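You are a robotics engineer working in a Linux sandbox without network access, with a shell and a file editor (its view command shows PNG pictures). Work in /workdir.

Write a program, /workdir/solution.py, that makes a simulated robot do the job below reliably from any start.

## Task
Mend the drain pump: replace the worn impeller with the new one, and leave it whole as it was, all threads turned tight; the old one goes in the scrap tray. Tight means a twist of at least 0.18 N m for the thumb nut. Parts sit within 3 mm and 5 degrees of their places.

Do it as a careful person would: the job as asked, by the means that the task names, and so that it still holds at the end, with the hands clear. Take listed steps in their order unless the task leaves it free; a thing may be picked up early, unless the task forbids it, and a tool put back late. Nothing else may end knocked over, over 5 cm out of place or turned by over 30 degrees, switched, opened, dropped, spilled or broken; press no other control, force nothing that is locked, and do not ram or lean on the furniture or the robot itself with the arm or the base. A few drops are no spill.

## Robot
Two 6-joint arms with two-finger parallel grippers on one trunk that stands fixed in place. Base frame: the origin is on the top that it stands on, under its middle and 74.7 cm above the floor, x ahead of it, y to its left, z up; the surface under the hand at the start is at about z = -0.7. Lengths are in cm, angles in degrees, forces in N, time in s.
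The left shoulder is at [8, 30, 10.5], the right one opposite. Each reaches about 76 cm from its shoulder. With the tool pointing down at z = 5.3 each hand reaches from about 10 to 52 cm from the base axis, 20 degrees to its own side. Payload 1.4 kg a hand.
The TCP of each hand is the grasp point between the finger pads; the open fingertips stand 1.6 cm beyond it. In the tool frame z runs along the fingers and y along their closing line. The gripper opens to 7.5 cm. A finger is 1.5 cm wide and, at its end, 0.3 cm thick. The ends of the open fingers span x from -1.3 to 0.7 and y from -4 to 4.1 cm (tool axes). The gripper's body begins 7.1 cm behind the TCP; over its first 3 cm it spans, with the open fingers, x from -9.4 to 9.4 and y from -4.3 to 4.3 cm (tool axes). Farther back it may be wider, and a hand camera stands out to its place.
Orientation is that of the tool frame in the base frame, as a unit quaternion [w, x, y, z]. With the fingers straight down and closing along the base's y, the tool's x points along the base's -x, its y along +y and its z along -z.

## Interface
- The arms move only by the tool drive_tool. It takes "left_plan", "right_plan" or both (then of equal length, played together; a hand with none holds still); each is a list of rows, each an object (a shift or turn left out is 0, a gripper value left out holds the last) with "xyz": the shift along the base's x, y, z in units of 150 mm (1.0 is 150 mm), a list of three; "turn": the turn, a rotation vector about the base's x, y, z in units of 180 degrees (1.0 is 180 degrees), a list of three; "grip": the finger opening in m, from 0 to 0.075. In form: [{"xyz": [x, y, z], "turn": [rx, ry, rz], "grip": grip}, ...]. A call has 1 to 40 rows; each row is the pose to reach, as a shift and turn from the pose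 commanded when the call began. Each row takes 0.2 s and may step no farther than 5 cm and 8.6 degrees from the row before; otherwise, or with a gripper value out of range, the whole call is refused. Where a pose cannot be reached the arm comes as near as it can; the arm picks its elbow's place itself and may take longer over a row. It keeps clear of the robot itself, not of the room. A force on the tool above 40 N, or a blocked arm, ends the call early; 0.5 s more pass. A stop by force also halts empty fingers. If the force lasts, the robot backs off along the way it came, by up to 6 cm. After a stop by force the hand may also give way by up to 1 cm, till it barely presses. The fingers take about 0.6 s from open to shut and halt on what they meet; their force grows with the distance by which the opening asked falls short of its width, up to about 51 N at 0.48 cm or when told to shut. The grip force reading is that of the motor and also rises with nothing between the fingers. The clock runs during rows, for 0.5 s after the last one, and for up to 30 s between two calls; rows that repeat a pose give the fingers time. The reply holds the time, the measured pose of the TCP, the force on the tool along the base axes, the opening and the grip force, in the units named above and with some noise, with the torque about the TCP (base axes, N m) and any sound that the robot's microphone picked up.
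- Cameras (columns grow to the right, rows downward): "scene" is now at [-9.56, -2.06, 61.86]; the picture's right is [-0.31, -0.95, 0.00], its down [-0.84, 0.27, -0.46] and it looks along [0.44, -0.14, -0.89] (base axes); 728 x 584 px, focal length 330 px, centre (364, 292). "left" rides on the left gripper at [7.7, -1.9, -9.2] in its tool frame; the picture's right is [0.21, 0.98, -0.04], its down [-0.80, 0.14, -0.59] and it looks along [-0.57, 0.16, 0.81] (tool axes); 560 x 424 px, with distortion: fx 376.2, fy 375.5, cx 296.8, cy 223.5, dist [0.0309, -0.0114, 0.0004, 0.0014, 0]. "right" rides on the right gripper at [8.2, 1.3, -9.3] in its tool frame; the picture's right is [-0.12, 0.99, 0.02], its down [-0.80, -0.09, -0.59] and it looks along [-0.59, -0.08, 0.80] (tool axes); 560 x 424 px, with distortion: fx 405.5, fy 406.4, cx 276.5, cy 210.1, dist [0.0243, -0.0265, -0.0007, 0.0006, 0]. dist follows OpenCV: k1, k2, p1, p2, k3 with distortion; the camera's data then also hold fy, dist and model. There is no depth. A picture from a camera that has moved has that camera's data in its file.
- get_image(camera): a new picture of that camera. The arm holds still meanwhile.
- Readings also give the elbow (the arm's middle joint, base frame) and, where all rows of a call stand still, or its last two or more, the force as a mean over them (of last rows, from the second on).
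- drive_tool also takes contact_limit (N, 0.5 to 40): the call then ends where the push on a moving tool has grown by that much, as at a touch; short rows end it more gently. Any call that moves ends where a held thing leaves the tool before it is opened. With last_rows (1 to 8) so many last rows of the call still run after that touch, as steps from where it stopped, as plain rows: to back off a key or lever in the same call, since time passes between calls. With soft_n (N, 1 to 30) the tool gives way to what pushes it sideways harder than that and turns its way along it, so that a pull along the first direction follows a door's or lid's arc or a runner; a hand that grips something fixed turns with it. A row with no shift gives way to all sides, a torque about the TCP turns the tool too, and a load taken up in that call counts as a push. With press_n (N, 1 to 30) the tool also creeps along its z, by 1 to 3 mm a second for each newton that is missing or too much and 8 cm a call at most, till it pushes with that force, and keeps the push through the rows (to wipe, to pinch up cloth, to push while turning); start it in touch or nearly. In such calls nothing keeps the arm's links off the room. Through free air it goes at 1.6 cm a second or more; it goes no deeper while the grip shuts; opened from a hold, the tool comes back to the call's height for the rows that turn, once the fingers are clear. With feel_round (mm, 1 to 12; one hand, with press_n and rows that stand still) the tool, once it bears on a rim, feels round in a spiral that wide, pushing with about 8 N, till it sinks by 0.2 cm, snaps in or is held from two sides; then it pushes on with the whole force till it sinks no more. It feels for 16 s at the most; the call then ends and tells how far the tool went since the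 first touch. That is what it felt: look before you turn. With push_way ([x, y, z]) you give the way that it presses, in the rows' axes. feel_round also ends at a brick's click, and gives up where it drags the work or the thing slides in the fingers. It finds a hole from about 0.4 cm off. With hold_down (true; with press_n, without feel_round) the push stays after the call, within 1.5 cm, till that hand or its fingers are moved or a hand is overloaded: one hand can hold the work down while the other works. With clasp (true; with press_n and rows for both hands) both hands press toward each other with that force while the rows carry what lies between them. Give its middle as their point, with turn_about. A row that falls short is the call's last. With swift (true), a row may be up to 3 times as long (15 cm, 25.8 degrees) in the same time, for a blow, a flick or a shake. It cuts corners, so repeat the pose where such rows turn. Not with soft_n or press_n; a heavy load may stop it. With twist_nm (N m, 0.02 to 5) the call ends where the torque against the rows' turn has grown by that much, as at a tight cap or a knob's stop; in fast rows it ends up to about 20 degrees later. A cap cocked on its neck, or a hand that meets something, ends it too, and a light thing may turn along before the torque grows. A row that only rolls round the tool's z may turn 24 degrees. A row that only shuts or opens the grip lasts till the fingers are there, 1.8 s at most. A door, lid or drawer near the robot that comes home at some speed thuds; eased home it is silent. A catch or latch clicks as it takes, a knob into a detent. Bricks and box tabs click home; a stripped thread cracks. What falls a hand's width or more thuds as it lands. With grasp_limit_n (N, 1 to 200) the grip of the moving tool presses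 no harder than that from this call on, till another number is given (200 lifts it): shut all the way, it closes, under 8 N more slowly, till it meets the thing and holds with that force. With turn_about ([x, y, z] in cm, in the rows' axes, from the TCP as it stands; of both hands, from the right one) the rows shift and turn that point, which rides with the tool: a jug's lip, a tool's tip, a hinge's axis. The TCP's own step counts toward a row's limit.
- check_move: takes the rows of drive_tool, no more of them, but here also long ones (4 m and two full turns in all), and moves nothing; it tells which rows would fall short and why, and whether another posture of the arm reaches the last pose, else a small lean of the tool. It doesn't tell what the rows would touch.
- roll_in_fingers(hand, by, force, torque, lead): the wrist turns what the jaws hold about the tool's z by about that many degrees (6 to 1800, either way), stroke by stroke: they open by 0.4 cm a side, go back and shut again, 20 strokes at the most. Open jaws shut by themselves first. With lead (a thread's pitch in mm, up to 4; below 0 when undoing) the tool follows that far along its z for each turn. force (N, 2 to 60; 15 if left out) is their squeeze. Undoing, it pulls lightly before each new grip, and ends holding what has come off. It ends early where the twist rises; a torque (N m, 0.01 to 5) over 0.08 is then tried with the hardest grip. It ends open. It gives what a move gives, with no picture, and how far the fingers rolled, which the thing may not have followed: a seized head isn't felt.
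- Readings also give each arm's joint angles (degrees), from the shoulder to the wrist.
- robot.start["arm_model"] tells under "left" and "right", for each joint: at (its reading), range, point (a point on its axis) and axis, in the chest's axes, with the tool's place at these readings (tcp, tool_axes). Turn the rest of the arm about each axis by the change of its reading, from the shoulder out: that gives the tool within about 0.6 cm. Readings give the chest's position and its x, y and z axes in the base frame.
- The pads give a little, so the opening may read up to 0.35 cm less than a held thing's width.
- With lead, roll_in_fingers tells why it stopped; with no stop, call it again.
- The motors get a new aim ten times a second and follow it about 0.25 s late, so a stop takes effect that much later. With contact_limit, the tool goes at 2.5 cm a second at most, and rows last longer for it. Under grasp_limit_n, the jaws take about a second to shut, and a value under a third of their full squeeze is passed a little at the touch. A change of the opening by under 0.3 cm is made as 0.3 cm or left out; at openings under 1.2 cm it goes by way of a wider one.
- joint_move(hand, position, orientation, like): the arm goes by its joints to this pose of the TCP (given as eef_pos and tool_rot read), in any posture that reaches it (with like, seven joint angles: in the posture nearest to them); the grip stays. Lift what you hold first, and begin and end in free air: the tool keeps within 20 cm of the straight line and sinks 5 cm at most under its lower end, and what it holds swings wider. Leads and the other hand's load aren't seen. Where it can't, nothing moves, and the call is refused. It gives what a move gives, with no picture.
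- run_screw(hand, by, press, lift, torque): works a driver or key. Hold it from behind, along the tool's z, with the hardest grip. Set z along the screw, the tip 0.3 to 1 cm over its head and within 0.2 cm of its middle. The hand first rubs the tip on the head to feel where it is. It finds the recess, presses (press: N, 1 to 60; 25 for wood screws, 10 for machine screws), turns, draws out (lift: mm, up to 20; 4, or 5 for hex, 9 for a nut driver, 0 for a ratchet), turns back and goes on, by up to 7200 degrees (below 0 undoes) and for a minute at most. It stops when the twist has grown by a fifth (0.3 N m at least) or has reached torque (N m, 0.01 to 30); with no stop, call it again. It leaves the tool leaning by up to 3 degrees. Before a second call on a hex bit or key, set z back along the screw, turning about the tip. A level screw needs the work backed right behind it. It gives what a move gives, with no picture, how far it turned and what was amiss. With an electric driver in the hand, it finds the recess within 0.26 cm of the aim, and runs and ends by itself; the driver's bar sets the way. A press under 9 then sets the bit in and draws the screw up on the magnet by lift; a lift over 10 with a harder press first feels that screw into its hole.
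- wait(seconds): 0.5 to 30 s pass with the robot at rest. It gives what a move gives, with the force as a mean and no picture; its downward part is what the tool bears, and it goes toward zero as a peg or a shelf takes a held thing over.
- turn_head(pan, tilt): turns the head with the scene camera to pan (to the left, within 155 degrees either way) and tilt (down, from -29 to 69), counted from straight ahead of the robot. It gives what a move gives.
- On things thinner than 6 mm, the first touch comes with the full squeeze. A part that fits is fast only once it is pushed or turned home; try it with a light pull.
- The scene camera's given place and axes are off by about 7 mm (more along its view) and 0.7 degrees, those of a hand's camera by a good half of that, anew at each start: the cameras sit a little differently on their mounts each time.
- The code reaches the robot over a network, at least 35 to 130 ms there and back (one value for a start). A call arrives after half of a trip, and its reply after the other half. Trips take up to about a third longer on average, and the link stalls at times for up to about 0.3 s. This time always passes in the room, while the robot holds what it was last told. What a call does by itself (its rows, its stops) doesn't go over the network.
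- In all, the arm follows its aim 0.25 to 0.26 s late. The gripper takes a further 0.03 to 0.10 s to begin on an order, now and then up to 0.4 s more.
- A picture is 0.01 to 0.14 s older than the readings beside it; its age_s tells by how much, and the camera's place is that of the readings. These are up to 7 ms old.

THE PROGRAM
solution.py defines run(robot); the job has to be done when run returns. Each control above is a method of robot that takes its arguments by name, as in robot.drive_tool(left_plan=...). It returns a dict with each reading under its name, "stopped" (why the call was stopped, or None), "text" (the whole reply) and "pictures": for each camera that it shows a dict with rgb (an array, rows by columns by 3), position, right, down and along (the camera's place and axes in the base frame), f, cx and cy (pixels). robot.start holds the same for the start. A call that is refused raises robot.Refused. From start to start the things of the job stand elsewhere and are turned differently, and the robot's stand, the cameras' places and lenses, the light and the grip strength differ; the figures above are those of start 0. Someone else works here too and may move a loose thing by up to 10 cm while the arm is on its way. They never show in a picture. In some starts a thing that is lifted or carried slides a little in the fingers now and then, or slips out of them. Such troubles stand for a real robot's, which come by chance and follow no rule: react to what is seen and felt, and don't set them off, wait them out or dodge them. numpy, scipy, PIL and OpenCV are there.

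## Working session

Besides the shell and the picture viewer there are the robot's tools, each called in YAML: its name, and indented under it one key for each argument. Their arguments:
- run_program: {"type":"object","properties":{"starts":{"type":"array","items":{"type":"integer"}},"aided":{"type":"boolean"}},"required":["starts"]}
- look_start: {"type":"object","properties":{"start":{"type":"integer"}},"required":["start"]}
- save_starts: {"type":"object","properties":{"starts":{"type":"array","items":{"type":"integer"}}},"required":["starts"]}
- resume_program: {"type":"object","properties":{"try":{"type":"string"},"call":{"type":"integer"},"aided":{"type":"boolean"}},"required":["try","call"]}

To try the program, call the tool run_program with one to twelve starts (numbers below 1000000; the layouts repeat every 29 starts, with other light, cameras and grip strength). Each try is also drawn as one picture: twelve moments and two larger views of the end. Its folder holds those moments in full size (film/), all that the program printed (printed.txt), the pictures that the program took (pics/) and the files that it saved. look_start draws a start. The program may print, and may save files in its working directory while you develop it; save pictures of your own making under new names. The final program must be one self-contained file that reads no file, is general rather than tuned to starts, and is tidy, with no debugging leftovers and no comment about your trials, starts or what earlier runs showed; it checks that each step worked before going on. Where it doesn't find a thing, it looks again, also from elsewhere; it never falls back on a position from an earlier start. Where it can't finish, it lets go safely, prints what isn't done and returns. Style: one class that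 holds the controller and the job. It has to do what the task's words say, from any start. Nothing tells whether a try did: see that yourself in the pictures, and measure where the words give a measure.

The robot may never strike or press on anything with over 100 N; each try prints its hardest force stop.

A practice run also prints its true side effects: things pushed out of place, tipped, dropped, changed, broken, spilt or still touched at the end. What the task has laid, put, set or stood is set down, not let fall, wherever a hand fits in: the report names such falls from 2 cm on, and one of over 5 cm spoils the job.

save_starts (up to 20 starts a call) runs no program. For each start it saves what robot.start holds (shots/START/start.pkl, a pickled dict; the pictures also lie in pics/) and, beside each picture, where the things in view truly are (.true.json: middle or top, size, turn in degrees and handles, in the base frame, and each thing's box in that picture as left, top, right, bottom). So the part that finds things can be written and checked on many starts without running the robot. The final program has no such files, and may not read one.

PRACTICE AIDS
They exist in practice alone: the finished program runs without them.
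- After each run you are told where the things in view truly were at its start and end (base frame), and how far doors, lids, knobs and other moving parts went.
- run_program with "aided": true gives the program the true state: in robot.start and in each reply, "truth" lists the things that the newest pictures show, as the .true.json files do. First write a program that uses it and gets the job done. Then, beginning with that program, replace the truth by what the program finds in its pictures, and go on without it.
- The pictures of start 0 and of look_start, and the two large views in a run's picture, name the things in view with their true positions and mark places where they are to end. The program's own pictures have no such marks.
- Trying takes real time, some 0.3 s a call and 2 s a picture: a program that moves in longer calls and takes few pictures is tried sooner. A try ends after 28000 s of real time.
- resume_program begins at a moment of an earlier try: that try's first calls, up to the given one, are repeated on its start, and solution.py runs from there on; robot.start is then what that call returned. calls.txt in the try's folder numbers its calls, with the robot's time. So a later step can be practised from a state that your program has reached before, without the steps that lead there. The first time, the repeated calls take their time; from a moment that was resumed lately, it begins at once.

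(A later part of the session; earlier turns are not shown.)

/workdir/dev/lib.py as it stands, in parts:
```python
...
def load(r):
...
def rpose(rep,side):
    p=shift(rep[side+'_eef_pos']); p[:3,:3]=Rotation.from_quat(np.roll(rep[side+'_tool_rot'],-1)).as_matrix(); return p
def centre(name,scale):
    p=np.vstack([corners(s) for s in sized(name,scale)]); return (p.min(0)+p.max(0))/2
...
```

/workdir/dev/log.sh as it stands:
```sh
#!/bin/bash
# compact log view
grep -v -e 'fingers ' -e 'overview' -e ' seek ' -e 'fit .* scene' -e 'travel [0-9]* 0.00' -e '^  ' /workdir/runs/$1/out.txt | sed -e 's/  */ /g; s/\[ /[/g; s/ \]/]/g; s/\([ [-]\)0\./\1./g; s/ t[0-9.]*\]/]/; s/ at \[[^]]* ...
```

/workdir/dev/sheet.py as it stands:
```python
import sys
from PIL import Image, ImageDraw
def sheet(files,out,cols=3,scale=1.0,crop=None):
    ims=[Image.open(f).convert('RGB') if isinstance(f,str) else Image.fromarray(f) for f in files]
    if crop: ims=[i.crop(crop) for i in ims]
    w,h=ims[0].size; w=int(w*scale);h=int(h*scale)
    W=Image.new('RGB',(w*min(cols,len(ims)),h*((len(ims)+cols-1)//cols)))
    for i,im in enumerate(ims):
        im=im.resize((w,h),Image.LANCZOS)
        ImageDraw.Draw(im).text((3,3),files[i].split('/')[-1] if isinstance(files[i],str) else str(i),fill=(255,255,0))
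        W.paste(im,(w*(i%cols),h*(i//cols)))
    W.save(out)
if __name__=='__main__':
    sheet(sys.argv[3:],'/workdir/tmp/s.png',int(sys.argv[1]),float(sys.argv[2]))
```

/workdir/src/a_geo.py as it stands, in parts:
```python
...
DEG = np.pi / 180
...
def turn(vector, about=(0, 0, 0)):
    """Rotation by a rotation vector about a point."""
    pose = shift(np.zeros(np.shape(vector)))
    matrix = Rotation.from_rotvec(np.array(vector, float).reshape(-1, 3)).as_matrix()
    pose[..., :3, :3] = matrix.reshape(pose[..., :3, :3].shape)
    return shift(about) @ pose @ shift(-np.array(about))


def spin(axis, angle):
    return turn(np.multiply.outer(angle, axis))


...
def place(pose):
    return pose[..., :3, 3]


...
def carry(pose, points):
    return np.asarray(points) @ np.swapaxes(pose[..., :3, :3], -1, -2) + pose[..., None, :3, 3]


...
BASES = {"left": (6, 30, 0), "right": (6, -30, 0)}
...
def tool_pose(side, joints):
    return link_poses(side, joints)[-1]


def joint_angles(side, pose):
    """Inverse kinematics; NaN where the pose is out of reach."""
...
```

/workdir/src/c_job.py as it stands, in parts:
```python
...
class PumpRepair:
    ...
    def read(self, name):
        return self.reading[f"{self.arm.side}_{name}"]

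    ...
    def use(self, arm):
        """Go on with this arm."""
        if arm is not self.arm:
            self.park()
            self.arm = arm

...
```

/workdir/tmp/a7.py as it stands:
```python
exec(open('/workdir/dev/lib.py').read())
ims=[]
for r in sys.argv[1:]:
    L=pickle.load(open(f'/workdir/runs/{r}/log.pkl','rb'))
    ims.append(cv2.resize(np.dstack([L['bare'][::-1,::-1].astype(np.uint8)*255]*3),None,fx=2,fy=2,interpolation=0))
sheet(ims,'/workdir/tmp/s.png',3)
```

run_program:
  starts: [1,2,3,4,5,6,7,8,9,10,11,12]
  aided: true

```text
start 1: the program ran to its end; ended at 32 s after 18 calls; force stops 0; side effects: none; picture: runs/018_start1/film.png
truly, at the start (base frame, cm): new impeller middle [10.9, -2.1, 0.2], turned 164.0 degrees; pump housing middle [19.7, -14.2, 7.6], turned -85.0 degrees; clamp bar middle [21.2, -14.1, 8.3], turned -85.0 degrees; thumb nut middle [20.8, -9.2, 9.1], turned 155.0 degrees; thumb nut middle [21.5, -19.0, 9.1], turned -115.0 degrees; scrap top [29.0, -37.8, -0.5], turned -91.0 degrees; scrap tray middle [29.0, -37.8, 0.6], turned -91.0 degrees; dust filter middle [48.7, -46.0, -0.1], turned -23.0 degrees; leaflet middle [48.1, -3.7, 13.3], turned -97.0 degrees; trim sleeve middle [4.3, -48.3, 2.0], turned -36.0 degrees
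truly, at the end (base frame, cm): new impeller middle [19.8, 2.1, 0.2], turned 167.0 degrees; pump housing middle [19.7, -14.2, 7.6], turned -85.0 degrees; clamp bar middle [21.2, -14.1, 8.3], turned -85.0 degrees; thumb nut middle [20.8, -9.2, 9.1], turned 155.0 degrees; thumb nut middle [21.5, -19.0, 9.1], turned -115.0 degrees; leaflet middle [48.1, -3.7, 13.3], turned -97.0 degrees; scrap tray middle [29.0, -37.8, 0.6], turned -91.0 degrees
CRASH  self.take(self.new)
    ~~~~~~~~~^^^^^^^^^^
  File "solution.py", line 1103, in take
    self.reach_for(part)
    ~~~~~~~~~~~~~~^^^^^^
  File "solution.py", line 1068, in reach_for
    raise RuntimeError(f"the hand can't get at the {part.name}")
RuntimeError: the hand can't get at the new impeller

start 2: the program ran to its end; ended at 220 s after 100 calls; force stops 0; side effects: none; picture: runs/018_start2/film.png
truly, at the start (base frame, cm): new impeller middle [0.8, 9.5, 1.3], turned -104.0 degrees; pump housing middle [12.9, -8.8, 9.2], turned -86.0 degrees; clamp bar middle [14.5, -8.7, 10.0], turned -86.0 degrees; thumb nut middle [14.2, -3.3, 10.9], turned -38.0 degrees; thumb nut middle [14.9, -14.1, 10.9], turned 92.0 degrees; scrap top [21.8, -36.3, 0.4], turned -90.0 degrees; dust filter middle [36.4, -38.4, 0.9], turned -103.0 degrees; scrap tray middle [21.8, -36.3, 1.5], turned -90.0 degrees; leaflet middle [39.0, -3.5, 12.8], turned -101.0 degrees; trim sleeve middle [-0.2, -42.0, 2.9], turned -100.0 degrees
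truly, at the end (base frame, cm): new impeller middle [15.6, -22.2, 1.3], turned 108.0 degrees; pump housing middle [12.9, -8.8, 9.2], turned -86.0 degrees; clamp bar middle [14.5, -8.7, 10.0], turned -86.0 degrees; thumb nut middle [14.2, -3.3, 10.9], turned -38.0 degrees; thumb nut middle [14.9, -14.1, 10.9], turned 92.0 degrees; scrap top [21.8, -36.3, 0.4], turned -90.0 degrees; scrap tray middle [21.8, -36.3, 1.5], turned -90.0 degrees; trim sleeve middle [-0.2, -42.0, 2.9], turned -100.0 degrees; dust filter middle [36.4, -38.4, 0.9], turned -103.0 degrees; leaflet middle [39.0, -3.5, 12.8], turned -101.0 degrees

start 3: the program ran to its end; ended at 163 s after 91 calls; force stops 0; side effects: none; picture: runs/018_start3/film.png
truly, at the start (base frame, cm): new impeller middle [22.5, 37.2, 0.5], turned -124.0 degrees; pump housing middle [17.4, 14.7, 8.4], turned -88.0 degrees; clamp bar middle [19.0, 14.7, 9.2], turned -88.0 degrees; thumb nut middle [18.8, 20.1, 10.0], turned 112.0 degrees; thumb nut middle [19.2, 9.4, 10.0], turned 8.0 degrees; scrap top [25.6, -10.6, -0.3], turned -83.0 degrees; dust filter middle [38.7, -20.1, 0.1], turned -33.0 degrees; leaflet middle [48.6, 17.3, 13.4], turned -88.0 degrees; scrap tray middle [25.6, -10.6, 0.8], turned -83.0 degrees; trim sleeve middle [7.5, -13.4, 2.2], turned -78.0 degrees
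truly, at the end (base frame, cm): new impeller middle [13.6, 0.6, 0.5], turned 127.0 degrees; pump housing middle [17.4, 14.7, 8.4], turned -88.0 degrees; clamp bar middle [19.0, 14.7, 9.2], turned -88.0 degrees; thumb nut middle [18.8, 20.1, 10.0], turned 112.0 degrees; thumb nut middle [19.2, 9.4, 10.0], turned 8.0 degrees; dust filter middle [38.7, -20.1, 0.1], turned -33.0 degrees; trim sleeve middle [7.5, -13.4, 2.2], turned -78.0 degrees; scrap tray middle [25.6, -10.6, 0.8], turned -83.0 degrees; leaflet middle [48.6, 17.3, 13.4], turned -88.0 degrees

start 4: the program ran to its end; ended at 169 s after 95 calls; force stops 0; side effects: none; picture: runs/018_start4/film.png
truly, at the start (base frame, cm): new impeller middle [17.3, 5.3, 0.9], turned -124.0 degrees; pump housing middle [17.5, -10.6, 8.3], turned -83.0 degrees; clamp bar middle [19.0, -10.4, 9.0], turned -83.0 degrees; thumb nut middle [18.4, -5.5, 9.9], turned 158.0 degrees; thumb nut middle [19.6, -15.4, 9.8], turned -83.0 degrees; scrap top [27.9, -37.5, 0.1], turned -79.0 degrees; dust filter middle [48.2, -40.1, 0.6], turned -99.0 degrees; scrap tray middle [27.9, -37.5, 1.2], turned -79.0 degrees; leaflet middle [41.1, 1.1, 13.2], turned -100.0 degrees; trim sleeve middle [3.2, -45.5, 2.6], turned -109.0 degrees
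truly, at the end (base frame, cm): new impeller middle [4.3, -11.9, 0.9], turned -158.0 degrees; pump housing middle [17.5, -10.6, 8.3], turned -83.0 degrees; clamp bar middle [19.0, -10.4, 9.0], turned -83.0 degrees; thumb nut middle [18.4, -5.5, 9.9], turned 158.0 degrees; thumb nut middle [19.6, -15.4, 9.8], turned -83.0 degrees; leaflet middle [41.1, 1.1, 13.2], turned -100.0 degrees; trim sleeve middle [3.2, -45.5, 2.6], turned -109.0 degrees

start 5: the program ran to its end; ended at 152 s after 95 calls; force stops 0; side effects: none; picture: runs/018_start5/film.png
truly, at the start (base frame, cm): new impeller middle [30.3, -21.8, 0.5], turned -130.0 degrees; pump housing middle [27.7, -35.7, 7.9], turned -49.0 degrees; clamp bar middle [28.8, -34.7, 8.6], turned -49.0 degrees; thumb nut middle [25.6, -31.0, 9.3], turned -49.0 degrees; thumb nut middle [32.1, -38.4, 9.4], turned -155.0 degrees; scrap top [39.5, -45.2, -0.2], turned 38.0 degrees; scrap tray middle [39.5, -45.2, 0.9], turned 38.0 degrees; leaflet middle [47.1, -9.8, 12.8], turned -37.0 degrees; dust filter middle [72.9, -42.1, 0.2], turned 8.0 degrees; trim sleeve middle [42.1, -67.3, 2.3], turned -2.0 degrees
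truly, at the end (base frame, cm): new impeller middle [22.8, -45.8, 0.5], turned 168.0 degrees; pump housing middle [27.7, -35.7, 7.9], turned -49.0 degrees; clamp bar middle [28.8, -34.7, 8.6], turned -49.0 degrees; thumb nut middle [25.6, -31.0, 9.3], turned -49.0 degrees; thumb nut middle [32.1, -38.4, 9.4], turned -155.0 degrees; scrap top [39.5, -45.2, -0.2], turned 38.0 degrees; scrap tray middle [39.5, -45.2, 0.9], turned 38.0 degrees; trim sleeve middle [42.1, -67.3, 2.3], turned -2.0 degrees; leaflet middle [47.1, -9.8, 12.8], turned -37.0 degrees

start 6: the program ran to its end; ended at 162 s after 90 calls; force stops 0; side effects: none; picture: runs/018_start6/film.png
truly, at the start (base frame, cm): new impeller middle [9.0, -11.3, 0.4], turned -160.0 degrees; pump housing middle [19.2, -11.0, 7.7], turned -79.0 degrees; clamp bar middle [20.6, -10.8, 8.4], turned -79.0 degrees; thumb nut middle [19.8, -6.0, 9.3], turned 51.0 degrees; thumb nut middle [21.5, -15.6, 9.3], turned -35.0 degrees; scrap top [30.9, -37.9, -0.3], turned -76.0 degrees; scrap tray middle [30.9, -37.9, 0.8], turned -76.0 degrees; dust filter middle [51.5, -35.5, 0.1], turned -58.0 degrees; leaflet middle [38.8, -1.2, 11.7], turned -64.0 degrees; trim sleeve middle [12.4, -44.6, 2.2], turned -100.0 degrees
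truly, at the end (base frame, cm): new impeller middle [16.6, 1.7, 0.4], turned 176.0 degrees; pump housing middle [19.2, -11.0, 7.7], turned -79.0 degrees; clamp bar middle [20.6, -10.8, 8.4], turned -79.0 degrees; thumb nut middle [19.8, -6.0, 9.3], turned 51.0 degrees; thumb nut middle [21.5, -15.6, 9.3], turned -35.0 degrees; leaflet middle [38.8, -1.2, 11.7], turned -64.0 degrees; scrap tray middle [30.9, -37.9, 0.8], turned -76.0 degrees

start 7: the program ran to its end; ended at 145 s after 91 calls; force stops 0; side effects: none; picture: runs/018_start7/film.png
truly, at the start (base frame, cm): new impeller middle [26.9, 20.0, 0.4], turned 129.0 degrees; pump housing middle [15.6, 10.1, 7.7], turned -98.0 degrees; clamp bar middle [17.0, 9.9, 8.4], turned -98.0 degrees; thumb nut middle [17.7, 14.8, 9.3], turned -179.0 degrees; thumb nut middle [16.4, 5.1, 9.2], turned -98.0 degrees; scrap top [19.0, -15.2, -0.4], turned -92.0 degrees; dust filter middle [35.3, -27.9, 0.1], turned -50.0 degrees; leaflet middle [46.5, 15.9, 13.3], turned -96.0 degrees; scrap tray middle [19.0, -15.2, 0.7], turned -92.0 degrees
truly, at the end (base frame, cm): new impeller middle [29.0, 6.5, 0.4], turned 82.0 degrees; pump housing middle [15.6, 10.1, 7.7], turned -98.0 degrees; clamp bar middle [17.0, 9.9, 8.4], turned -98.0 degrees; thumb nut middle [17.7, 14.8, 9.3], turned -179.0 degrees; thumb nut middle [16.4, 5.1, 9.2], turned -98.0 degrees; scrap top [19.0, -15.2, -0.4], turned -92.0 degrees; dust filter middle [35.3, -27.9, 0.1], turned -50.0 degrees; leaflet middle [46.5, 15.9, 13.3], turned -96.0 degrees; scrap tray middle [19.0, -15.2, 0.7], turned -92.0 degrees

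start 8: the program ran to its end; ended at 6 s after 5 calls; force stops 0; side effects: none; picture: runs/018_start8/film.png
truly, at the start (base frame, cm): new impeller middle [8.7, 0.0, 0.3], turned -6.0 degrees; pump housing middle [16.6, -14.8, 8.2], turned -89.0 degrees; clamp bar middle [18.2, -14.7, 9.0], turned -89.0 degrees; thumb nut middle [18.2, -9.4, 9.8], turned -6.0 degrees; thumb nut middle [18.3, -20.1, 9.8], turned 32.0 degrees; scrap top [25.1, -41.6, -0.5], turned -103.0 degrees; scrap tray middle [25.1, -41.6, 0.6], turned -103.0 degrees; dust filter middle [43.1, -49.6, 0.0], turned -22.0 degrees; leaflet middle [38.1, -9.4, 13.3], turned -88.0 degrees; trim sleeve middle [-1.5, -49.7, 2.0], turned -119.0 degrees
truly, at the end (base frame, cm): new impeller middle [8.7, 0.0, 0.3], turned -6.0 degrees; pump housing middle [16.6, -14.8, 8.2], turned -89.0 degrees; clamp bar middle [18.2, -14.7, 9.0], turned -89.0 degrees; thumb nut middle [18.2, -9.4, 9.8], turned -6.0 degrees; thumb nut middle [18.3, -20.1, 9.8], turned 32.0 degrees; scrap tray middle [25.1, -41.6, 0.6], turned -103.0 degrees; leaflet middle [38.1, -9.4, 13.3], turned -88.0 degrees; trim sleeve middle [-1.5, -49.7, 2.0], turned -119.0 degrees; dust filter middle [43.1, -49.6, 0.0], turned -22.0 degrees
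CRASH 
  File "solution.py", line 993, in calibrate
    self.travel(poses[worth.argmax()], 7.5, margin)
    ~~~~~~~~~~~^^^^^^^^^^^^^^^^^^^^^^^^^^^^^^^^^^^^
  File "solution.py", line 721, in travel
    raise RuntimeError("there is no clear way for the arm")
RuntimeError: there is no clear way for the arm

start 9: the program ran to its end; ended at 10 s after 5 calls; force stops 0; side effects: none; picture: runs/018_start9/film.png
truly, at the start (base frame, cm): new impeller middle [11.1, 1.5, 0.9], turned 67.0 degrees; pump housing middle [13.4, -13.6, 8.9], turned -96.0 degrees; clamp bar middle [15.0, -13.8, 9.7], turned -96.0 degrees; thumb nut middle [15.7, -8.4, 10.6], turned -129.0 degrees; thumb nut middle [14.4, -19.2, 10.6], turned -147.0 degrees; dust filter middle [39.2, -49.8, 0.5], turned -65.0 degrees; leaflet middle [43.2, -7.2, 12.3], turned -114.0 degrees; scrap tray middle [17.7, -42.2, 1.2], turned -93.0 degrees
truly, at the end (base frame, cm): new impeller middle [11.1, 1.5, 0.9], turned 67.0 degrees; pump housing middle [13.4, -13.6, 8.9], turned -96.0 degrees; clamp bar middle [15.0, -13.8, 9.7], turned -96.0 degrees; thumb nut middle [15.7, -8.4, 10.6], turned -129.0 degrees; thumb nut middle [14.4, -19.2, 10.6], turned -147.0 degrees; trim sleeve middle [-8.1, -42.9, 2.6], turned -66.0 degrees; leaflet middle [42.6, -7.2, 12.3], turned -116.0 degrees
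CRASH 
  File "solution.py", line 993, in calibrate
    self.travel(poses[worth.argmax()], 7.5, margin)
    ~~~~~~~~~~~^^^^^^^^^^^^^^^^^^^^^^^^^^^^^^^^^^^^
  File "solution.py", line 721, in travel
    raise RuntimeError("there is no clear way for the arm")
RuntimeError: there is no clear way for the arm

start 10: the program ran to its end; ended at 6 s after 5 calls; force stops 0; side effects: none; picture: runs/018_start10/film.png
truly, at the start (base frame, cm): new impeller middle [30.7, -15.9, 0.8], turned -102.0 degrees; pump housing middle [21.4, -34.2, 8.4], turned -84.0 degrees; clamp bar middle [22.9, -34.1, 9.1], turned -84.0 degrees; thumb nut middle [22.4, -29.0, 9.9], turned -84.0 degrees; thumb nut middle [23.5, -39.1, 9.9], turned -152.0 degrees; scrap top [31.5, -58.4, 0.0], turned -90.0 degrees; trim sleeve middle [10.6, -64.3, 2.5], turned -101.0 degrees; scrap tray middle [31.5, -58.4, 1.1], turned -90.0 degrees; dust filter middle [54.8, -66.5, 0.5], turned -57.0 degrees
truly, at the end (base frame, cm): new impeller middle [30.7, -15.9, 0.8], turned -102.0 degrees; pump housing middle [21.4, -34.2, 8.4], turned -84.0 degrees; clamp bar middle [22.9, -34.1, 9.1], turned -84.0 degrees; thumb nut middle [22.4, -29.0, 9.9], turned -84.0 degrees; thumb nut middle [23.5, -39.1, 9.9], turned -152.0 degrees; leaflet middle [51.4, -26.8, 13.4], turned -72.0 degrees; scrap tray middle [31.5, -58.4, 1.1], turned -90.0 degrees; trim sleeve middle [10.6, -64.3, 2.5], turned -101.0 degrees
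CRASH 
  File "solution.py", line 993, in calibrate
    self.travel(poses[worth.argmax()], 7.5, margin)
    ~~~~~~~~~~~^^^^^^^^^^^^^^^^^^^^^^^^^^^^^^^^^^^^
  File "solution.py", line 721, in travel
    raise RuntimeError("there is no clear way for the arm")
RuntimeError: there is no clear way for the arm

start 11: the program ran to its end; ended at 23 s after 14 calls; force stops 0; side effects: none; picture: runs/018_start11/film.png
truly, at the start (base frame, cm): new impeller middle [36.9, 15.4, 0.7], turned -58.0 degrees; pump housing middle [19.7, 12.0, 8.3], turned -101.0 degrees; clamp bar middle [21.2, 11.7, 9.0], turned -101.0 degrees; thumb nut middle [22.2, 16.8, 9.9], turned 11.0 degrees; thumb nut middle [20.3, 6.7, 9.8], turned -101.0 degrees; scrap top [22.5, -14.0, -0.1], turned -97.0 degrees; dust filter middle [35.1, -28.3, 0.3], turned -71.0 degrees; leaflet middle [52.8, 7.8, 13.6], turned -100.0 degrees; scrap tray middle [22.5, -14.0, 1.0], turned -97.0 degrees; trim sleeve middle [2.6, -16.6, 2.4], turned -101.0 degrees
truly, at the end (base frame, cm): pump housing middle [19.7, 12.0, 8.3], turned -101.0 degrees; clamp bar middle [21.2, 11.7, 9.0], turned -101.0 degrees; shaft clip middle [21.2, 11.7, 8.5], turned -101.0 degrees; thumb nut middle [22.2, 16.8, 9.9], turned 11.0 degrees; thumb nut middle [20.3, 6.7, 9.8], turned -101.0 degrees; scrap top [22.5, -14.0, -0.1], turned -97.0 degrees; dust filter middle [35.1, -28.3, 0.3], turned -71.0 degrees; scrap tray middle [22.5, -14.0, 1.0], turned -97.0 degrees; leaflet middle [52.8, 7.8, 13.6], turned -100.0 degrees; trim sleeve middle [2.6, -16.6, 2.4], turned -101.0 degrees
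CRASH  self.take(self.new)
    ~~~~~~~~~^^^^^^^^^^
  File "solution.py", line 1103, in take
    self.reach_for(part)
    ~~~~~~~~~~~~~~^^^^^^
  File "solution.py", line 1068, in reach_for
    raise RuntimeError(f"the hand can't get at the {part.name}")
RuntimeError: the hand can't get at the new impeller

start 12: the program ran to its end; ended at 157 s after 93 calls; force stops 0; side effects: none; picture: runs/018_start12/film.png
truly, at the start (base frame, cm): new impeller middle [11.8, -19.3, 0.7], turned 136.0 degrees; pump housing middle [20.1, -12.6, 8.0], turned -76.0 degrees; clamp bar middle [21.6, -12.3, 8.7], turned -76.0 degrees; thumb nut middle [20.4, -7.6, 9.4], turned 58.0 degrees; thumb nut middle [22.8, -16.9, 9.4], turned -76.0 degrees; scrap top [33.5, -35.7, 0.0], turned -75.0 degrees; scrap tray middle [33.5, -35.7, 1.1], turned -75.0 degrees; dust filter middle [55.1, -35.7, 0.4], turned -60.0 degrees; leaflet middle [41.6, -0.5, 12.4], turned -71.0 degrees; trim sleeve middle [14.2, -46.3, 2.5], turned -49.0 degrees
truly, at the end (base frame, cm): new impeller middle [15.4, -1.1, 0.7], turned 82.0 degrees; pump housing middle [20.1, -12.6, 8.0], turned -76.0 degrees; clamp bar middle [21.6, -12.3, 8.7], turned -76.0 degrees; thumb nut middle [20.4, -7.6, 9.4], turned 58.0 degrees; thumb nut middle [22.8, -16.9, 9.4], turned -76.0 degrees; leaflet middle [41.6, -0.5, 12.4], turned -71.0 degrees; scrap tray middle [33.5, -35.7, 1.1], turned -75.0 degrees
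```

```bash
cd /workdir && for s in 1 11; do echo == $s; grep -e seek -e 'fit new' runs/018_start$s/out.txt | sed 's/  */ /g' | tail -4 | cut -c1-170; dev/log.sh 018_start$s | grep -v solve| tail -12 | cut -c1-140; done; for s in 8 9 10; do echo == $s; dev/log.sh 018_start$s | head -6| cut -c1-140; done; python tmp/a7.py 018_start1 018_start2 018_start3 018_start4 018_start5 018_start6 018_start7 018_start11 018_start12
```

```text
== 1
[18 t31.4] fit new impeller right 0.24 31 d [-0.15 -0.95 -0.17] [ 0.02 0. -0.01] at [ 2.08 25.25 0.39] err [-17.72 23.15 0.19] yaw 75.0/167.0 tilt 0.0/0
[18 t31.4] seek new impeller right 0.60 0.24 [ 2.08 25.25 -0.74]
[18 t31.4] fit new impeller right 0.32 55 d [ 1.62 -0.12 -0.04] [0.01 0.03 0.02] at [ 3.79 26.04 0.53] err [-16.01 23.94 0.33] yaw 0.0/167.0 tilt 0.0/0
[18 t31.4] seek new impeller right 0.60 0.32 [ 3.78 26.04 -0.6 ]
[18] fit new impeller .13 31 d [-.06 -.1 -.02] [. . .] err [-17.68 23.8 .35] yaw 30.0/167.0 tilt .0/0
[18] fit new impeller .22 33 d [-.19 -.9 -.16] [.02 . -.] err [-17.7 23.03 .2] yaw 60.0/167.0 tilt .0/0
[18] fit new impeller .13 30 d [-.03 -.19 -.04] [.01 . -.] err [-17.69 23.79 .33] yaw 15.0/167.0 tilt .0/0
[18] fit new impeller .24 31 d [-.15 -.95 -.17] [.02 . -.01] err [-17.72 23.15 .19] yaw 75.0/167.0 tilt .0/0
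[18] fit new impeller .32 55 d [1.62 -.12 -.04] [.01 .03 .02] err [-16.01 23.94 .33] yaw .0/167.0 tilt .0/0
Traceback (most recent call last):
RuntimeError: the hand can't get at the new impeller
[18] end clamp bar err [-.35 .59 .32] yaw -86.2/-85.0 tilt .0/0
[18] end scrap tray err [.45 -.17 .34] yaw 88.5/-91.0 tilt .1/0
[18] end new impeller err [-15.98 23.89 .35] yaw 45.0/167.0 tilt .0/0
[18] end leaflet err [-.32 .25 .49] yaw -96.7/-97.0 tilt .0/0
[18] cpu 4.62
== 11
[14 t22.3] fit new impeller scene 0.87 14 d [0.06 0.09 0. ] [ 0. -0. 0.] at [-0.02 3.26 0.83]
[14 t22.3] seek new impeller scene 0.41 0.87 [-0.02 3.26 -0.36]
[14 t22.3] fit new impeller scene 0.86 13 d [0.18 0.11 0. ] [ 0. -0. 0.] at [0.05 3.26 0.83]
[14 t22.3] seek new impeller scene 0.41 0.86 [ 0.05 3.26 -0.36]
[5] fit pump .74 560 d [-.33 .04 -.19] [.81 .25 .04]
[7] fit pump .73 549 d [.13 -.08 .02] [-.91 .68 .08]
[9] fit pump .74 574 d [.01 -.05 .04] [-.76 .72 -.33]
[11] fit pump .77 541 d [-.11 .03 -.17] [.28 .46 .08]
[13] fit pump .73 534 d [.01 .03 .05] [-.52 -.39 -.01]
Traceback (most recent call last):
RuntimeError: the hand can't get at the new impeller
[14] end clamp bar err [.39 -.05 .15] yaw -100.6/-101.0 tilt .0/0
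[14] end scrap tray err [.36 .03 .13] yaw 82.9/-97.0 tilt .0/0
[14] end new impeller
[14] end leaflet err [.03 -.3 -.09] yaw -99.8/-100.0 tilt .0/0
[14] cpu 1.90
== 8
[3] fit pump .73 562 d [.24 -1.11 -.4] [-1.78 1.48 .62]
[3] solve [1.66 -.78 -.12 -1.37 -.19 -1.9] [18.74 -14.88 1.37] -89.09 1.03 rms [.07 .24]
[5] fit pump .64 583 d [-.26 .11 -.59] [-.33 1.72 -.13]
[5] solve [-.11 -.26 -.3 -2.27 .85 .51] [19.3 -14.53 1.1] -88.43 1.04 rms [1.04 1.62]
[5] travel 58 -4.81 194
Traceback (most recent call last):
== 9
[1] travel 58 -.58 41
[3] fit pump .47 571 d [-.1 1.69 -.2] [.98 -1.36 -1.77]
[5] fit pump .55 577 d [-.68 1.82 .34] [1.76 .33 -1.76]
[5] solve [.02 -1.46 .11 3.02 .32 .54] [15.41 -13.52 1.32] -97.57 1.09 rms [.1 .22]
[5] travel 58 -4.97 93
Traceback (most recent call last):
== 10
[3] fit pump .77 520 d [.07 -.29 .44] [-.33 -1.39 -.5]
[3] solve [.59 .79 .12 .46 -.01 -.05] [23.17 -34.31 1.27] -83.97 1.00 rms [.06 .11]
[5] fit pump .74 506 d [-.45 .82 .02] [2.12 .04 -.01]
[5] solve [.2 -.45 . 1.93 -.34 1.76] [22.6 -34.52 1.17] -82.73 1.02 rms [.36 2.04]
[5] travel 58 -4.46 182
Traceback (most recent call last):
```

View /workdir/tmp/s.png

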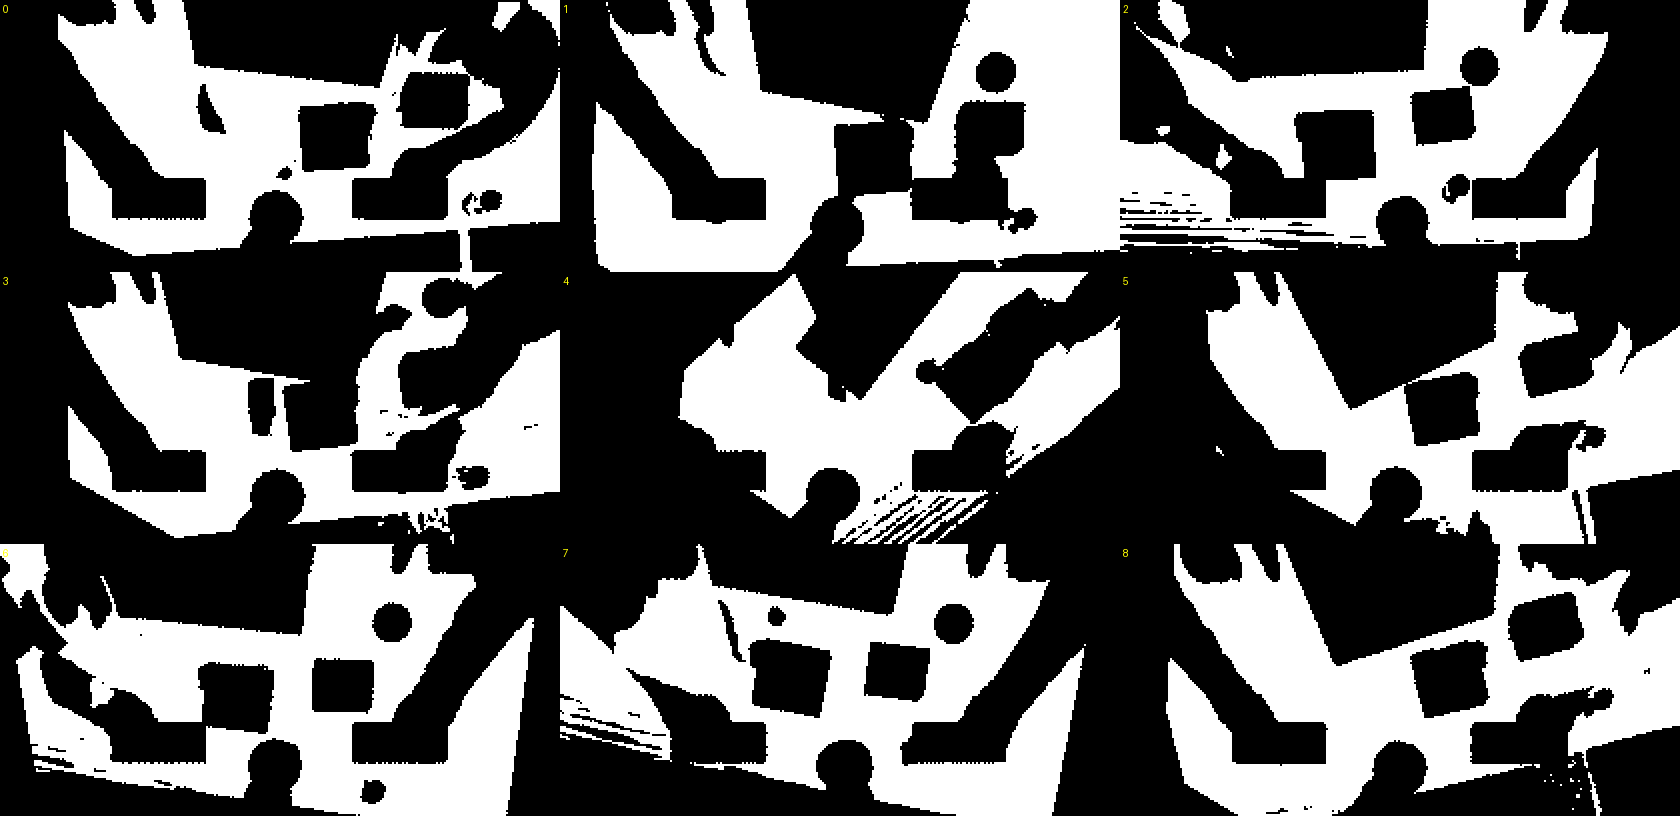

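```bash
cd /workdir && cat > tmp/a9.py <<'E'
exec(open('/workdir/dev/lib.py').read())
for s in (2,3,4,5,6,7,12):
    L=load(f'018_start{s}'); Q=[];T=[];D=[];YT=[]
    h=[t for t in L['tr'] if t['things'][0][0]=='new impeller' and t['gap']<2]; side=h[0]['cam']; arm=[a for a in L['arms'] if a.side==side][0]
    hold=inv(h[0]['tool'])@h[0]['things'][0][1]; c=carry(hold,[centre('new impeller',L['scale'])])[0]
    for n in L['file']:
        tt=[x for x in L['rec'][n-1][2].get('truth',[]) if x['name']=='new impeller']
        if h[0]['call']<=n<=h[-1]['call'] and tt: Q.append(joint_angles(side,rpose(L['read'][n],side))); T.append(tt[0]['centre']); YT.append((tt[0]['yaw'],tt[0]['tilt']))
    Q,T,YT=map(np.array,(Q,T,YT))
    def res(x,k):
        a,b=Q[:,1],Q[:,1]+Q[:,2]
        q=Q+x[:6]*DEG
        if k: q[:,1]+=x[9]*DEG*(np.sin(a)+.6*np.cos(b-.24)); q[:,2]+=x[10]*DEG*np.cos(b-.24)
        e=carry(tool_pose(side,q),[c+x[6:9]/20])[:,0]-T
        if k>1: e=e+x[11:14]/5
        return np.r_[e.ravel()/.06,x/3]
    for k in (0,1,2):
        x=least_squares(res,np.zeros(14),args=(k,),loss='soft_l1').x; e=res(x,k)[:3*len(Q)].reshape(-1,3)*.06
        print(s,k,x[[0,1,2,3,4,5,9,10,11,12,13]][:6+2*k+k//2],'rms',e.std(0))
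    print('   used',arm.offsets/DEG,'err',(carry(tool_pose(side,Q+arm.offsets),[c])[:,0]-T).mean(0),(carry(tool_pose(side,Q+arm.offsets),[c])[:,0]-T).std(0),'tilt',YT[:,1].max())
E
python tmp/a9.py
```

```text
2 0 [ 0.99  0.96 -6.89  5.59  0.8  -0.6 ] rms [0.2  0.56 0.22]
2 1 [ 0.94 -2.05 -1.04  3.84  0.89 -0.4   1.68 -3.8 ] rms [0.2  0.55 0.22]
2 2 [-0.67 -0.99  1.05 -3.05  1.83  0.01  1.1  -0.77 -5.83 -1.02  0.46] rms [0.08 0.05 0.21]
   used [ 0.46  0.34  0.89 -3.75  1.06 -0.2 ] err [ 0.98  0.45 -0.5 ] [0.32 0.14 0.24] tilt 2.0
3 0 [ 1.52  0.85 -1.05  1.36 -1.76 -0.31] rms [0.1  0.27 0.12]
3 1 [ 1.64  1.45 -4.07  1.33 -1.98 -0.34 -0.44  3.1 ] rms [0.1  0.27 0.12]
3 2 [-0.01 -1.16  2.95  1.6  -0.07  0.46  1.19 -2.78  3.62 -0.17 -1.39] rms [0.06 0.06 0.08]
   used [ 1.05 -0.07  0.17  0.96 -0.23  0.49] err [-0.27  0.25  0.2 ] [0.19 0.21 0.13] tilt 1.0
4 0 [-0.21  1.43 -1.01  0.86  1.72  0.52] rms [0.14 0.16 0.3 ]
4 1 [-0.23 -2.88  6.16 -1.18  1.8   0.5   2.44 -5.07] rms [0.13 0.17 0.3 ]
4 2 [-0.8  -1.97  9.92 -1.98  2.32  0.94  1.97 -8.61 -1.75 -0.27  1.04] rms [0.1  0.06 0.3 ]
   used [-0.31  0.02  0.3  -0.91  1.9   2.29] err [0.35 0.2  0.17] [0.15 0.14 0.34] tilt 3.0
5 0 [ 0.41 -0.05  0.18  0.38 -2.55 -0.6 ] rms [0.14 0.34 0.15]
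5 1 [ 0.41 -0.21  1.    0.39 -2.55 -0.58  0.11 -0.83] rms [0.14 0.34 0.15]
5 2 [ 0.26 -2.01  2.    0.5  -1.02 -0.7   0.94 -0.58  3.79  0.49 -0.76] rms [0.07 0.07 0.12]
   used [ 0.47 -0.05 -0.6   1.88 -0.72 -0.78] err [-0.65  0.21  0.48] [0.16 0.14 0.13] tilt 2.0
6 0 [ 0.32  0.13  0.51 -0.53 -0.57 -3.07] rms [0.14 0.12 0.24]
6 1 [ 0.26 -3.11  4.44 -2.06 -0.45 -2.9   1.94 -2.38] rms [0.14 0.11 0.22]
6 2 [ 0.04 -2.67  3.38 -2.44  0.24 -2.53  1.76 -1.51 -1.29 -1.32  0.54] rms [0.06 0.06 0.22]
   used [ 0.42 -0.14  0.24 -0.57 -0.21 -4.24] err [0.13 0.27 0.2 ] [0.07 0.1  0.25] tilt 1.0
7 0 [ 0.67  0.95 -0.89  1.28  0.52  0.14] rms [0.11 0.22 0.15]
7 1 [ 0.68 -0.52 -1.58  0.25  0.55  0.27  0.83  1.77] rms [0.11 0.22 0.14]
7 2 [-0.64 -3.1   2.86  0.1   2.    1.08  2.39 -1.08  3.51 -0.54  0.12] rms [0.06 0.06 0.1 ]
   used [-0.02 -0.3   0.53  1.06  1.99  1.46] err [-0.44  0.26  0.07] [0.1  0.14 0.16] tilt 2.0
12 0 [-0.8  -0.11  1.34 -0.98  2.12  0.19] rms [0.12 0.06 0.25]
12 1 [-0.88 -2.16  8.9  -1.6   2.26  0.26  1.37 -6.97] rms [0.12 0.07 0.22]
12 2 [-0.89 -3.01  3.01 -1.85  3.02  0.51  2.04 -0.98  0.17 -1.32  0.56] rms [0.07 0.07 0.22]
   used [ 0.26 -1.44  1.18  0.28  1.72 -1.37] err [-0.56  0.23  0.46] [0.14 0.29 0.32] tilt 1.0
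```

```bash
cd /workdir && python - <<'E'
s=open('tmp/a9.py').read()
s=s[:s.index("    def res")]+'''    def res(x,k):
        a,b=Q[:,1],Q[:,1]+Q[:,2]
        q=Q+x[:6]*DEG
        e=carry(spin(Z,x[9]*DEG)@tool_pose(side,q),[c+x[6:9]/20])[:,0]-T
        return np.r_[(e*(1,1,.1)).ravel()/.06,x/2]
    x=least_squares(res,np.zeros(10),args=(0,),loss='soft_l1').x; e=res(x,0)[:3*len(Q)].reshape(-1,3)*.06*(1,1,10)
    print(s,x[[0,1,2,3,4,5,9]],e.std(0),'hold',place(hold),place(inv(h[-1]['tool'])@h[-1]['things'][0][1]))
    r=norm((T-BASES[side])[:,:2],axis=1)
    AX[0,I].scatter(r,e[:,2],c=T[:,2]); AX[1,I].scatter(range(len(r)),e[:,2],c=T[:,2]); I+=1
plt.tight_layout();plt.savefig('/workdir/tmp/s.png',dpi=70)
'''
s="import matplotlib;matplotlib.use('Agg');import matplotlib.pyplot as plt;F,AX=plt.subplots(2,7,figsize=(21,6));I=0\n"+s
open('tmp/a10.py','w').write(s)
E
python tmp/a10.py
```

```text
Traceback (most recent call last):
  File "/workdir/tmp/a10.py", line 1, in <module>
    import matplotlib;matplotlib.use('Agg');import matplotlib.pyplot as plt;F,AX=plt.subplots(2,7,figsize=(21,6));I=0
    ^^^^^^^^^^^^^^^^^
ModuleNotFoundError: No module named 'matplotlib'
```

View /workdir/tmp/s.png

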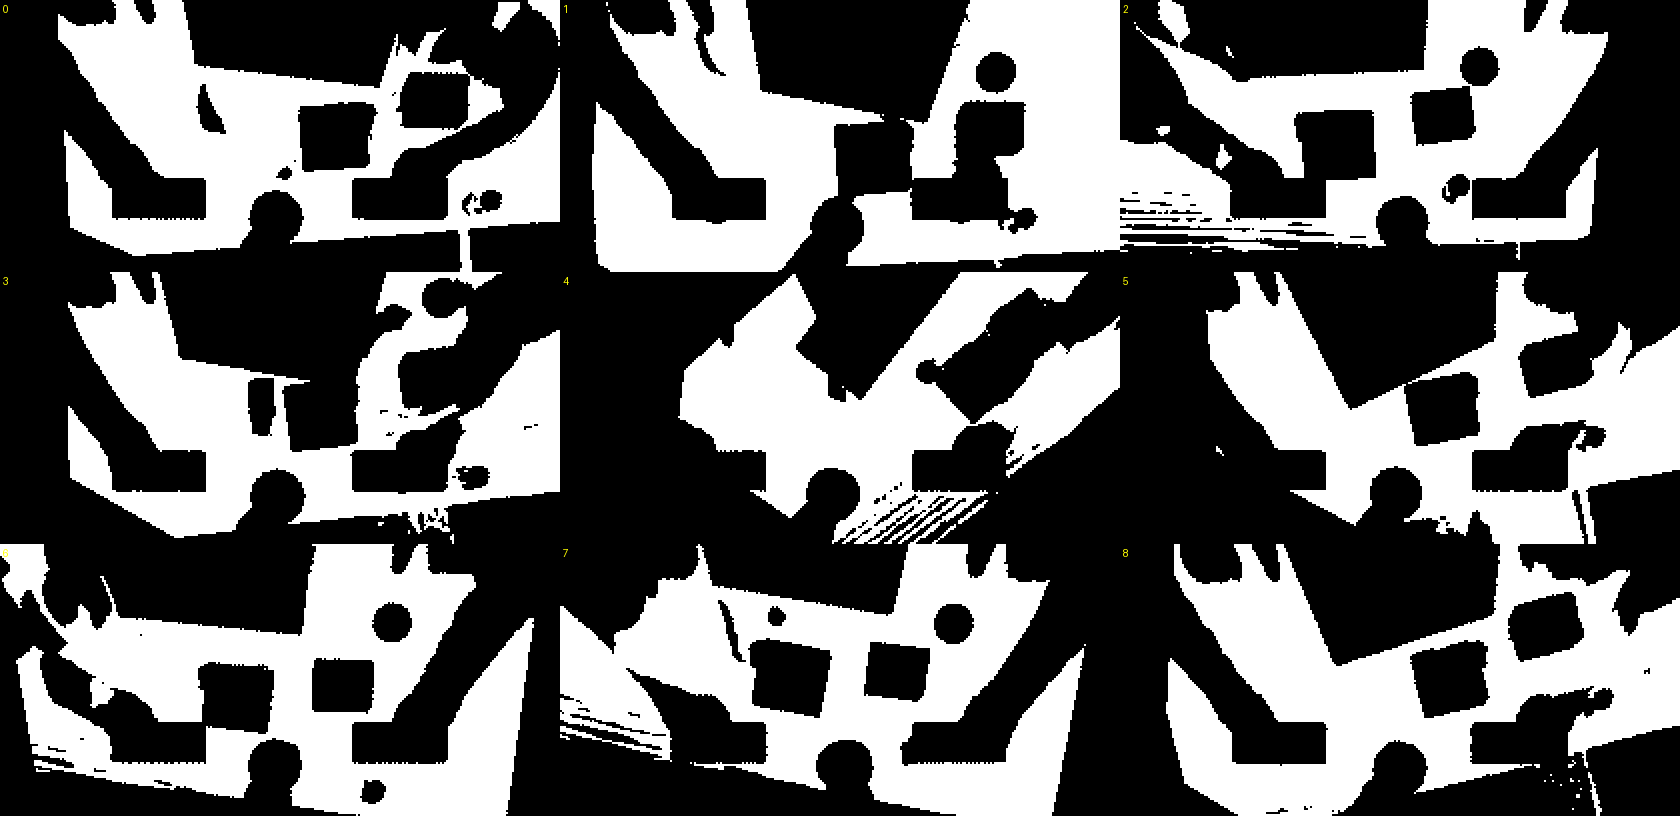

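```bash
cd /workdir && python - <<'E'
s=open('tmp/a9.py').read()
s=s[:s.index("    def res")]+'''    def res(x,k):
        a,b=Q[:,1],Q[:,1]+Q[:,2]
        q=Q+x[:6]*DEG
        if k>0: q[:,1]+=x[12]*DEG*(np.sin(a)+.6*np.cos(b-.24))
        e=carry(turn(x[9:12]*DEG,(0,0,0))@tool_pose(side,q),[c+x[6:9]/20])[:,0]-T
        if k>1: e=e+x[13:16]/5
        return np.r_[e.ravel()/.06,x/2]
    for k in (0,1,2):
        x=least_squares(res,np.zeros(16),args=(k,),loss='soft_l1').x; e=res(x,k)[:3*len(Q)].reshape(-1,3)*.06
        print(s,k,x[:6],x[9:12],x[12:13],x[13:]/5,e.std(0))
'''
open('tmp/a10.py','w').write(s)
E
python tmp/a10.py
```

```text
2 0 [ 1.43  1.11 -0.11 -2.81  1.63 -0.08] [ 0.04 -1.12 -1.99] [0.] [0. 0. 0.] [0.07 0.04 0.04]
2 1 [ 1.43  0.64  0.18 -3.07  1.62 -0.08] [ 0.03 -1.1  -1.99] [0.24] [0. 0. 0.] [0.07 0.04 0.04]
2 2 [ 1.1   0.56  0.2  -3.1   1.66 -0.06] [ 0.   -1.07 -1.66] [0.27] [-0.18 -0.05 -0.  ] [0.07 0.04 0.04]
3 0 [ 1.67  1.87 -0.61  2.23 -0.05  0.32] [-0.6  -1.09 -1.58] [0.] [0. 0. 0.] [0.05 0.07 0.04]
3 1 [ 1.65  1.24 -0.31  1.96 -0.01  0.38] [-0.6  -1.05 -1.58] [0.39] [0. 0. 0.] [0.05 0.07 0.04]
3 2 [ 1.33  0.68  0.23  1.43 -0.37  0.22] [-0.23 -0.86 -1.18] [0.22] [ 0.21  0.09 -0.1 ] [0.05 0.06 0.03]
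4 0 [-0.44  1.58  0.73 -1.47  2.12  0.97] [ 0.08 -1.78 -0.2 ] [0.] [0. 0. 0.] [0.06 0.06 0.04]
4 1 [-0.44  1.41  0.82 -1.56  2.12  0.97] [ 0.08 -1.78 -0.2 ] [0.09] [0. 0. 0.] [0.06 0.06 0.04]
4 2 [-0.36  0.75  0.87 -1.65  2.26  0.91] [-0.13 -1.55 -0.27] [0.28] [ 0.03 -0.11 -0.04] [0.05 0.05 0.04]
5 0 [-1.38  0.71  0.36  1.44 -1.23 -0.9 ] [ 0.14 -0.98  1.63] [0.] [0. 0. 0.] [0.06 0.06 0.03]
5 1 [-1.4   0.12  0.66  1.17 -1.19 -0.86] [ 0.11 -0.92  1.62] [0.32] [0. 0. 0.] [0.06 0.06 0.03]
5 2 [-1.   -0.2   0.63  1.18 -1.11 -0.83] [-0.01 -0.8   1.28] [0.43] [ 0.18 -0.04 -0.24] [0.05 0.06 0.03]
6 0 [-0.    1.89  0.41 -1.12 -0.04 -2.5 ] [ 0.53 -1.91 -0.06] [0.] [0. 0. 0.] [0.11 0.06 0.05]
6 1 [-0.01  2.02  0.34 -1.05 -0.04 -2.51] [ 0.54 -1.92 -0.06] [-0.06] [0. 0. 0.] [0.11 0.06 0.05]
6 2 [ 0.21  0.41  0.71 -1.45  0.31 -2.83] [ 0.01 -1.29 -0.18] [0.49] [ 0.02 -0.28 -0.12] [0.04 0.05 0.04]
7 0 [1.24 1.22 0.51 1.3  2.01 0.92] [-0.26 -1.46 -1.78] [0.] [0. 0. 0.] [0.05 0.06 0.03]
7 1 [1.21 0.59 0.79 1.04 2.03 0.96] [-0.27 -1.4  -1.77] [0.39] [0. 0. 0.] [0.05 0.06 0.03]
7 2 [0.88 0.55 0.89 0.94 1.89 0.92] [-0.12 -1.29 -1.44] [0.25] [ 0.17  0.03 -0.05] [0.05 0.06 0.03]
12 0 [-1.44  1.87  0.89 -0.85  2.45  0.41] [ 0.64 -2.15  0.53] [0.] [0. 0. 0.] [0.11 0.05 0.06]
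12 1 [-1.44  2.01  0.83 -0.79  2.44  0.41] [ 0.64 -2.16  0.53] [-0.08] [0. 0. 0.] [0.11 0.05 0.06]
12 2 [-0.98  0.89  0.78 -0.8   2.78  0.32] [ 0.1  -1.57  0.19] [0.18] [ 0.14 -0.26 -0.11] [0.04 0.05 0.02]
```

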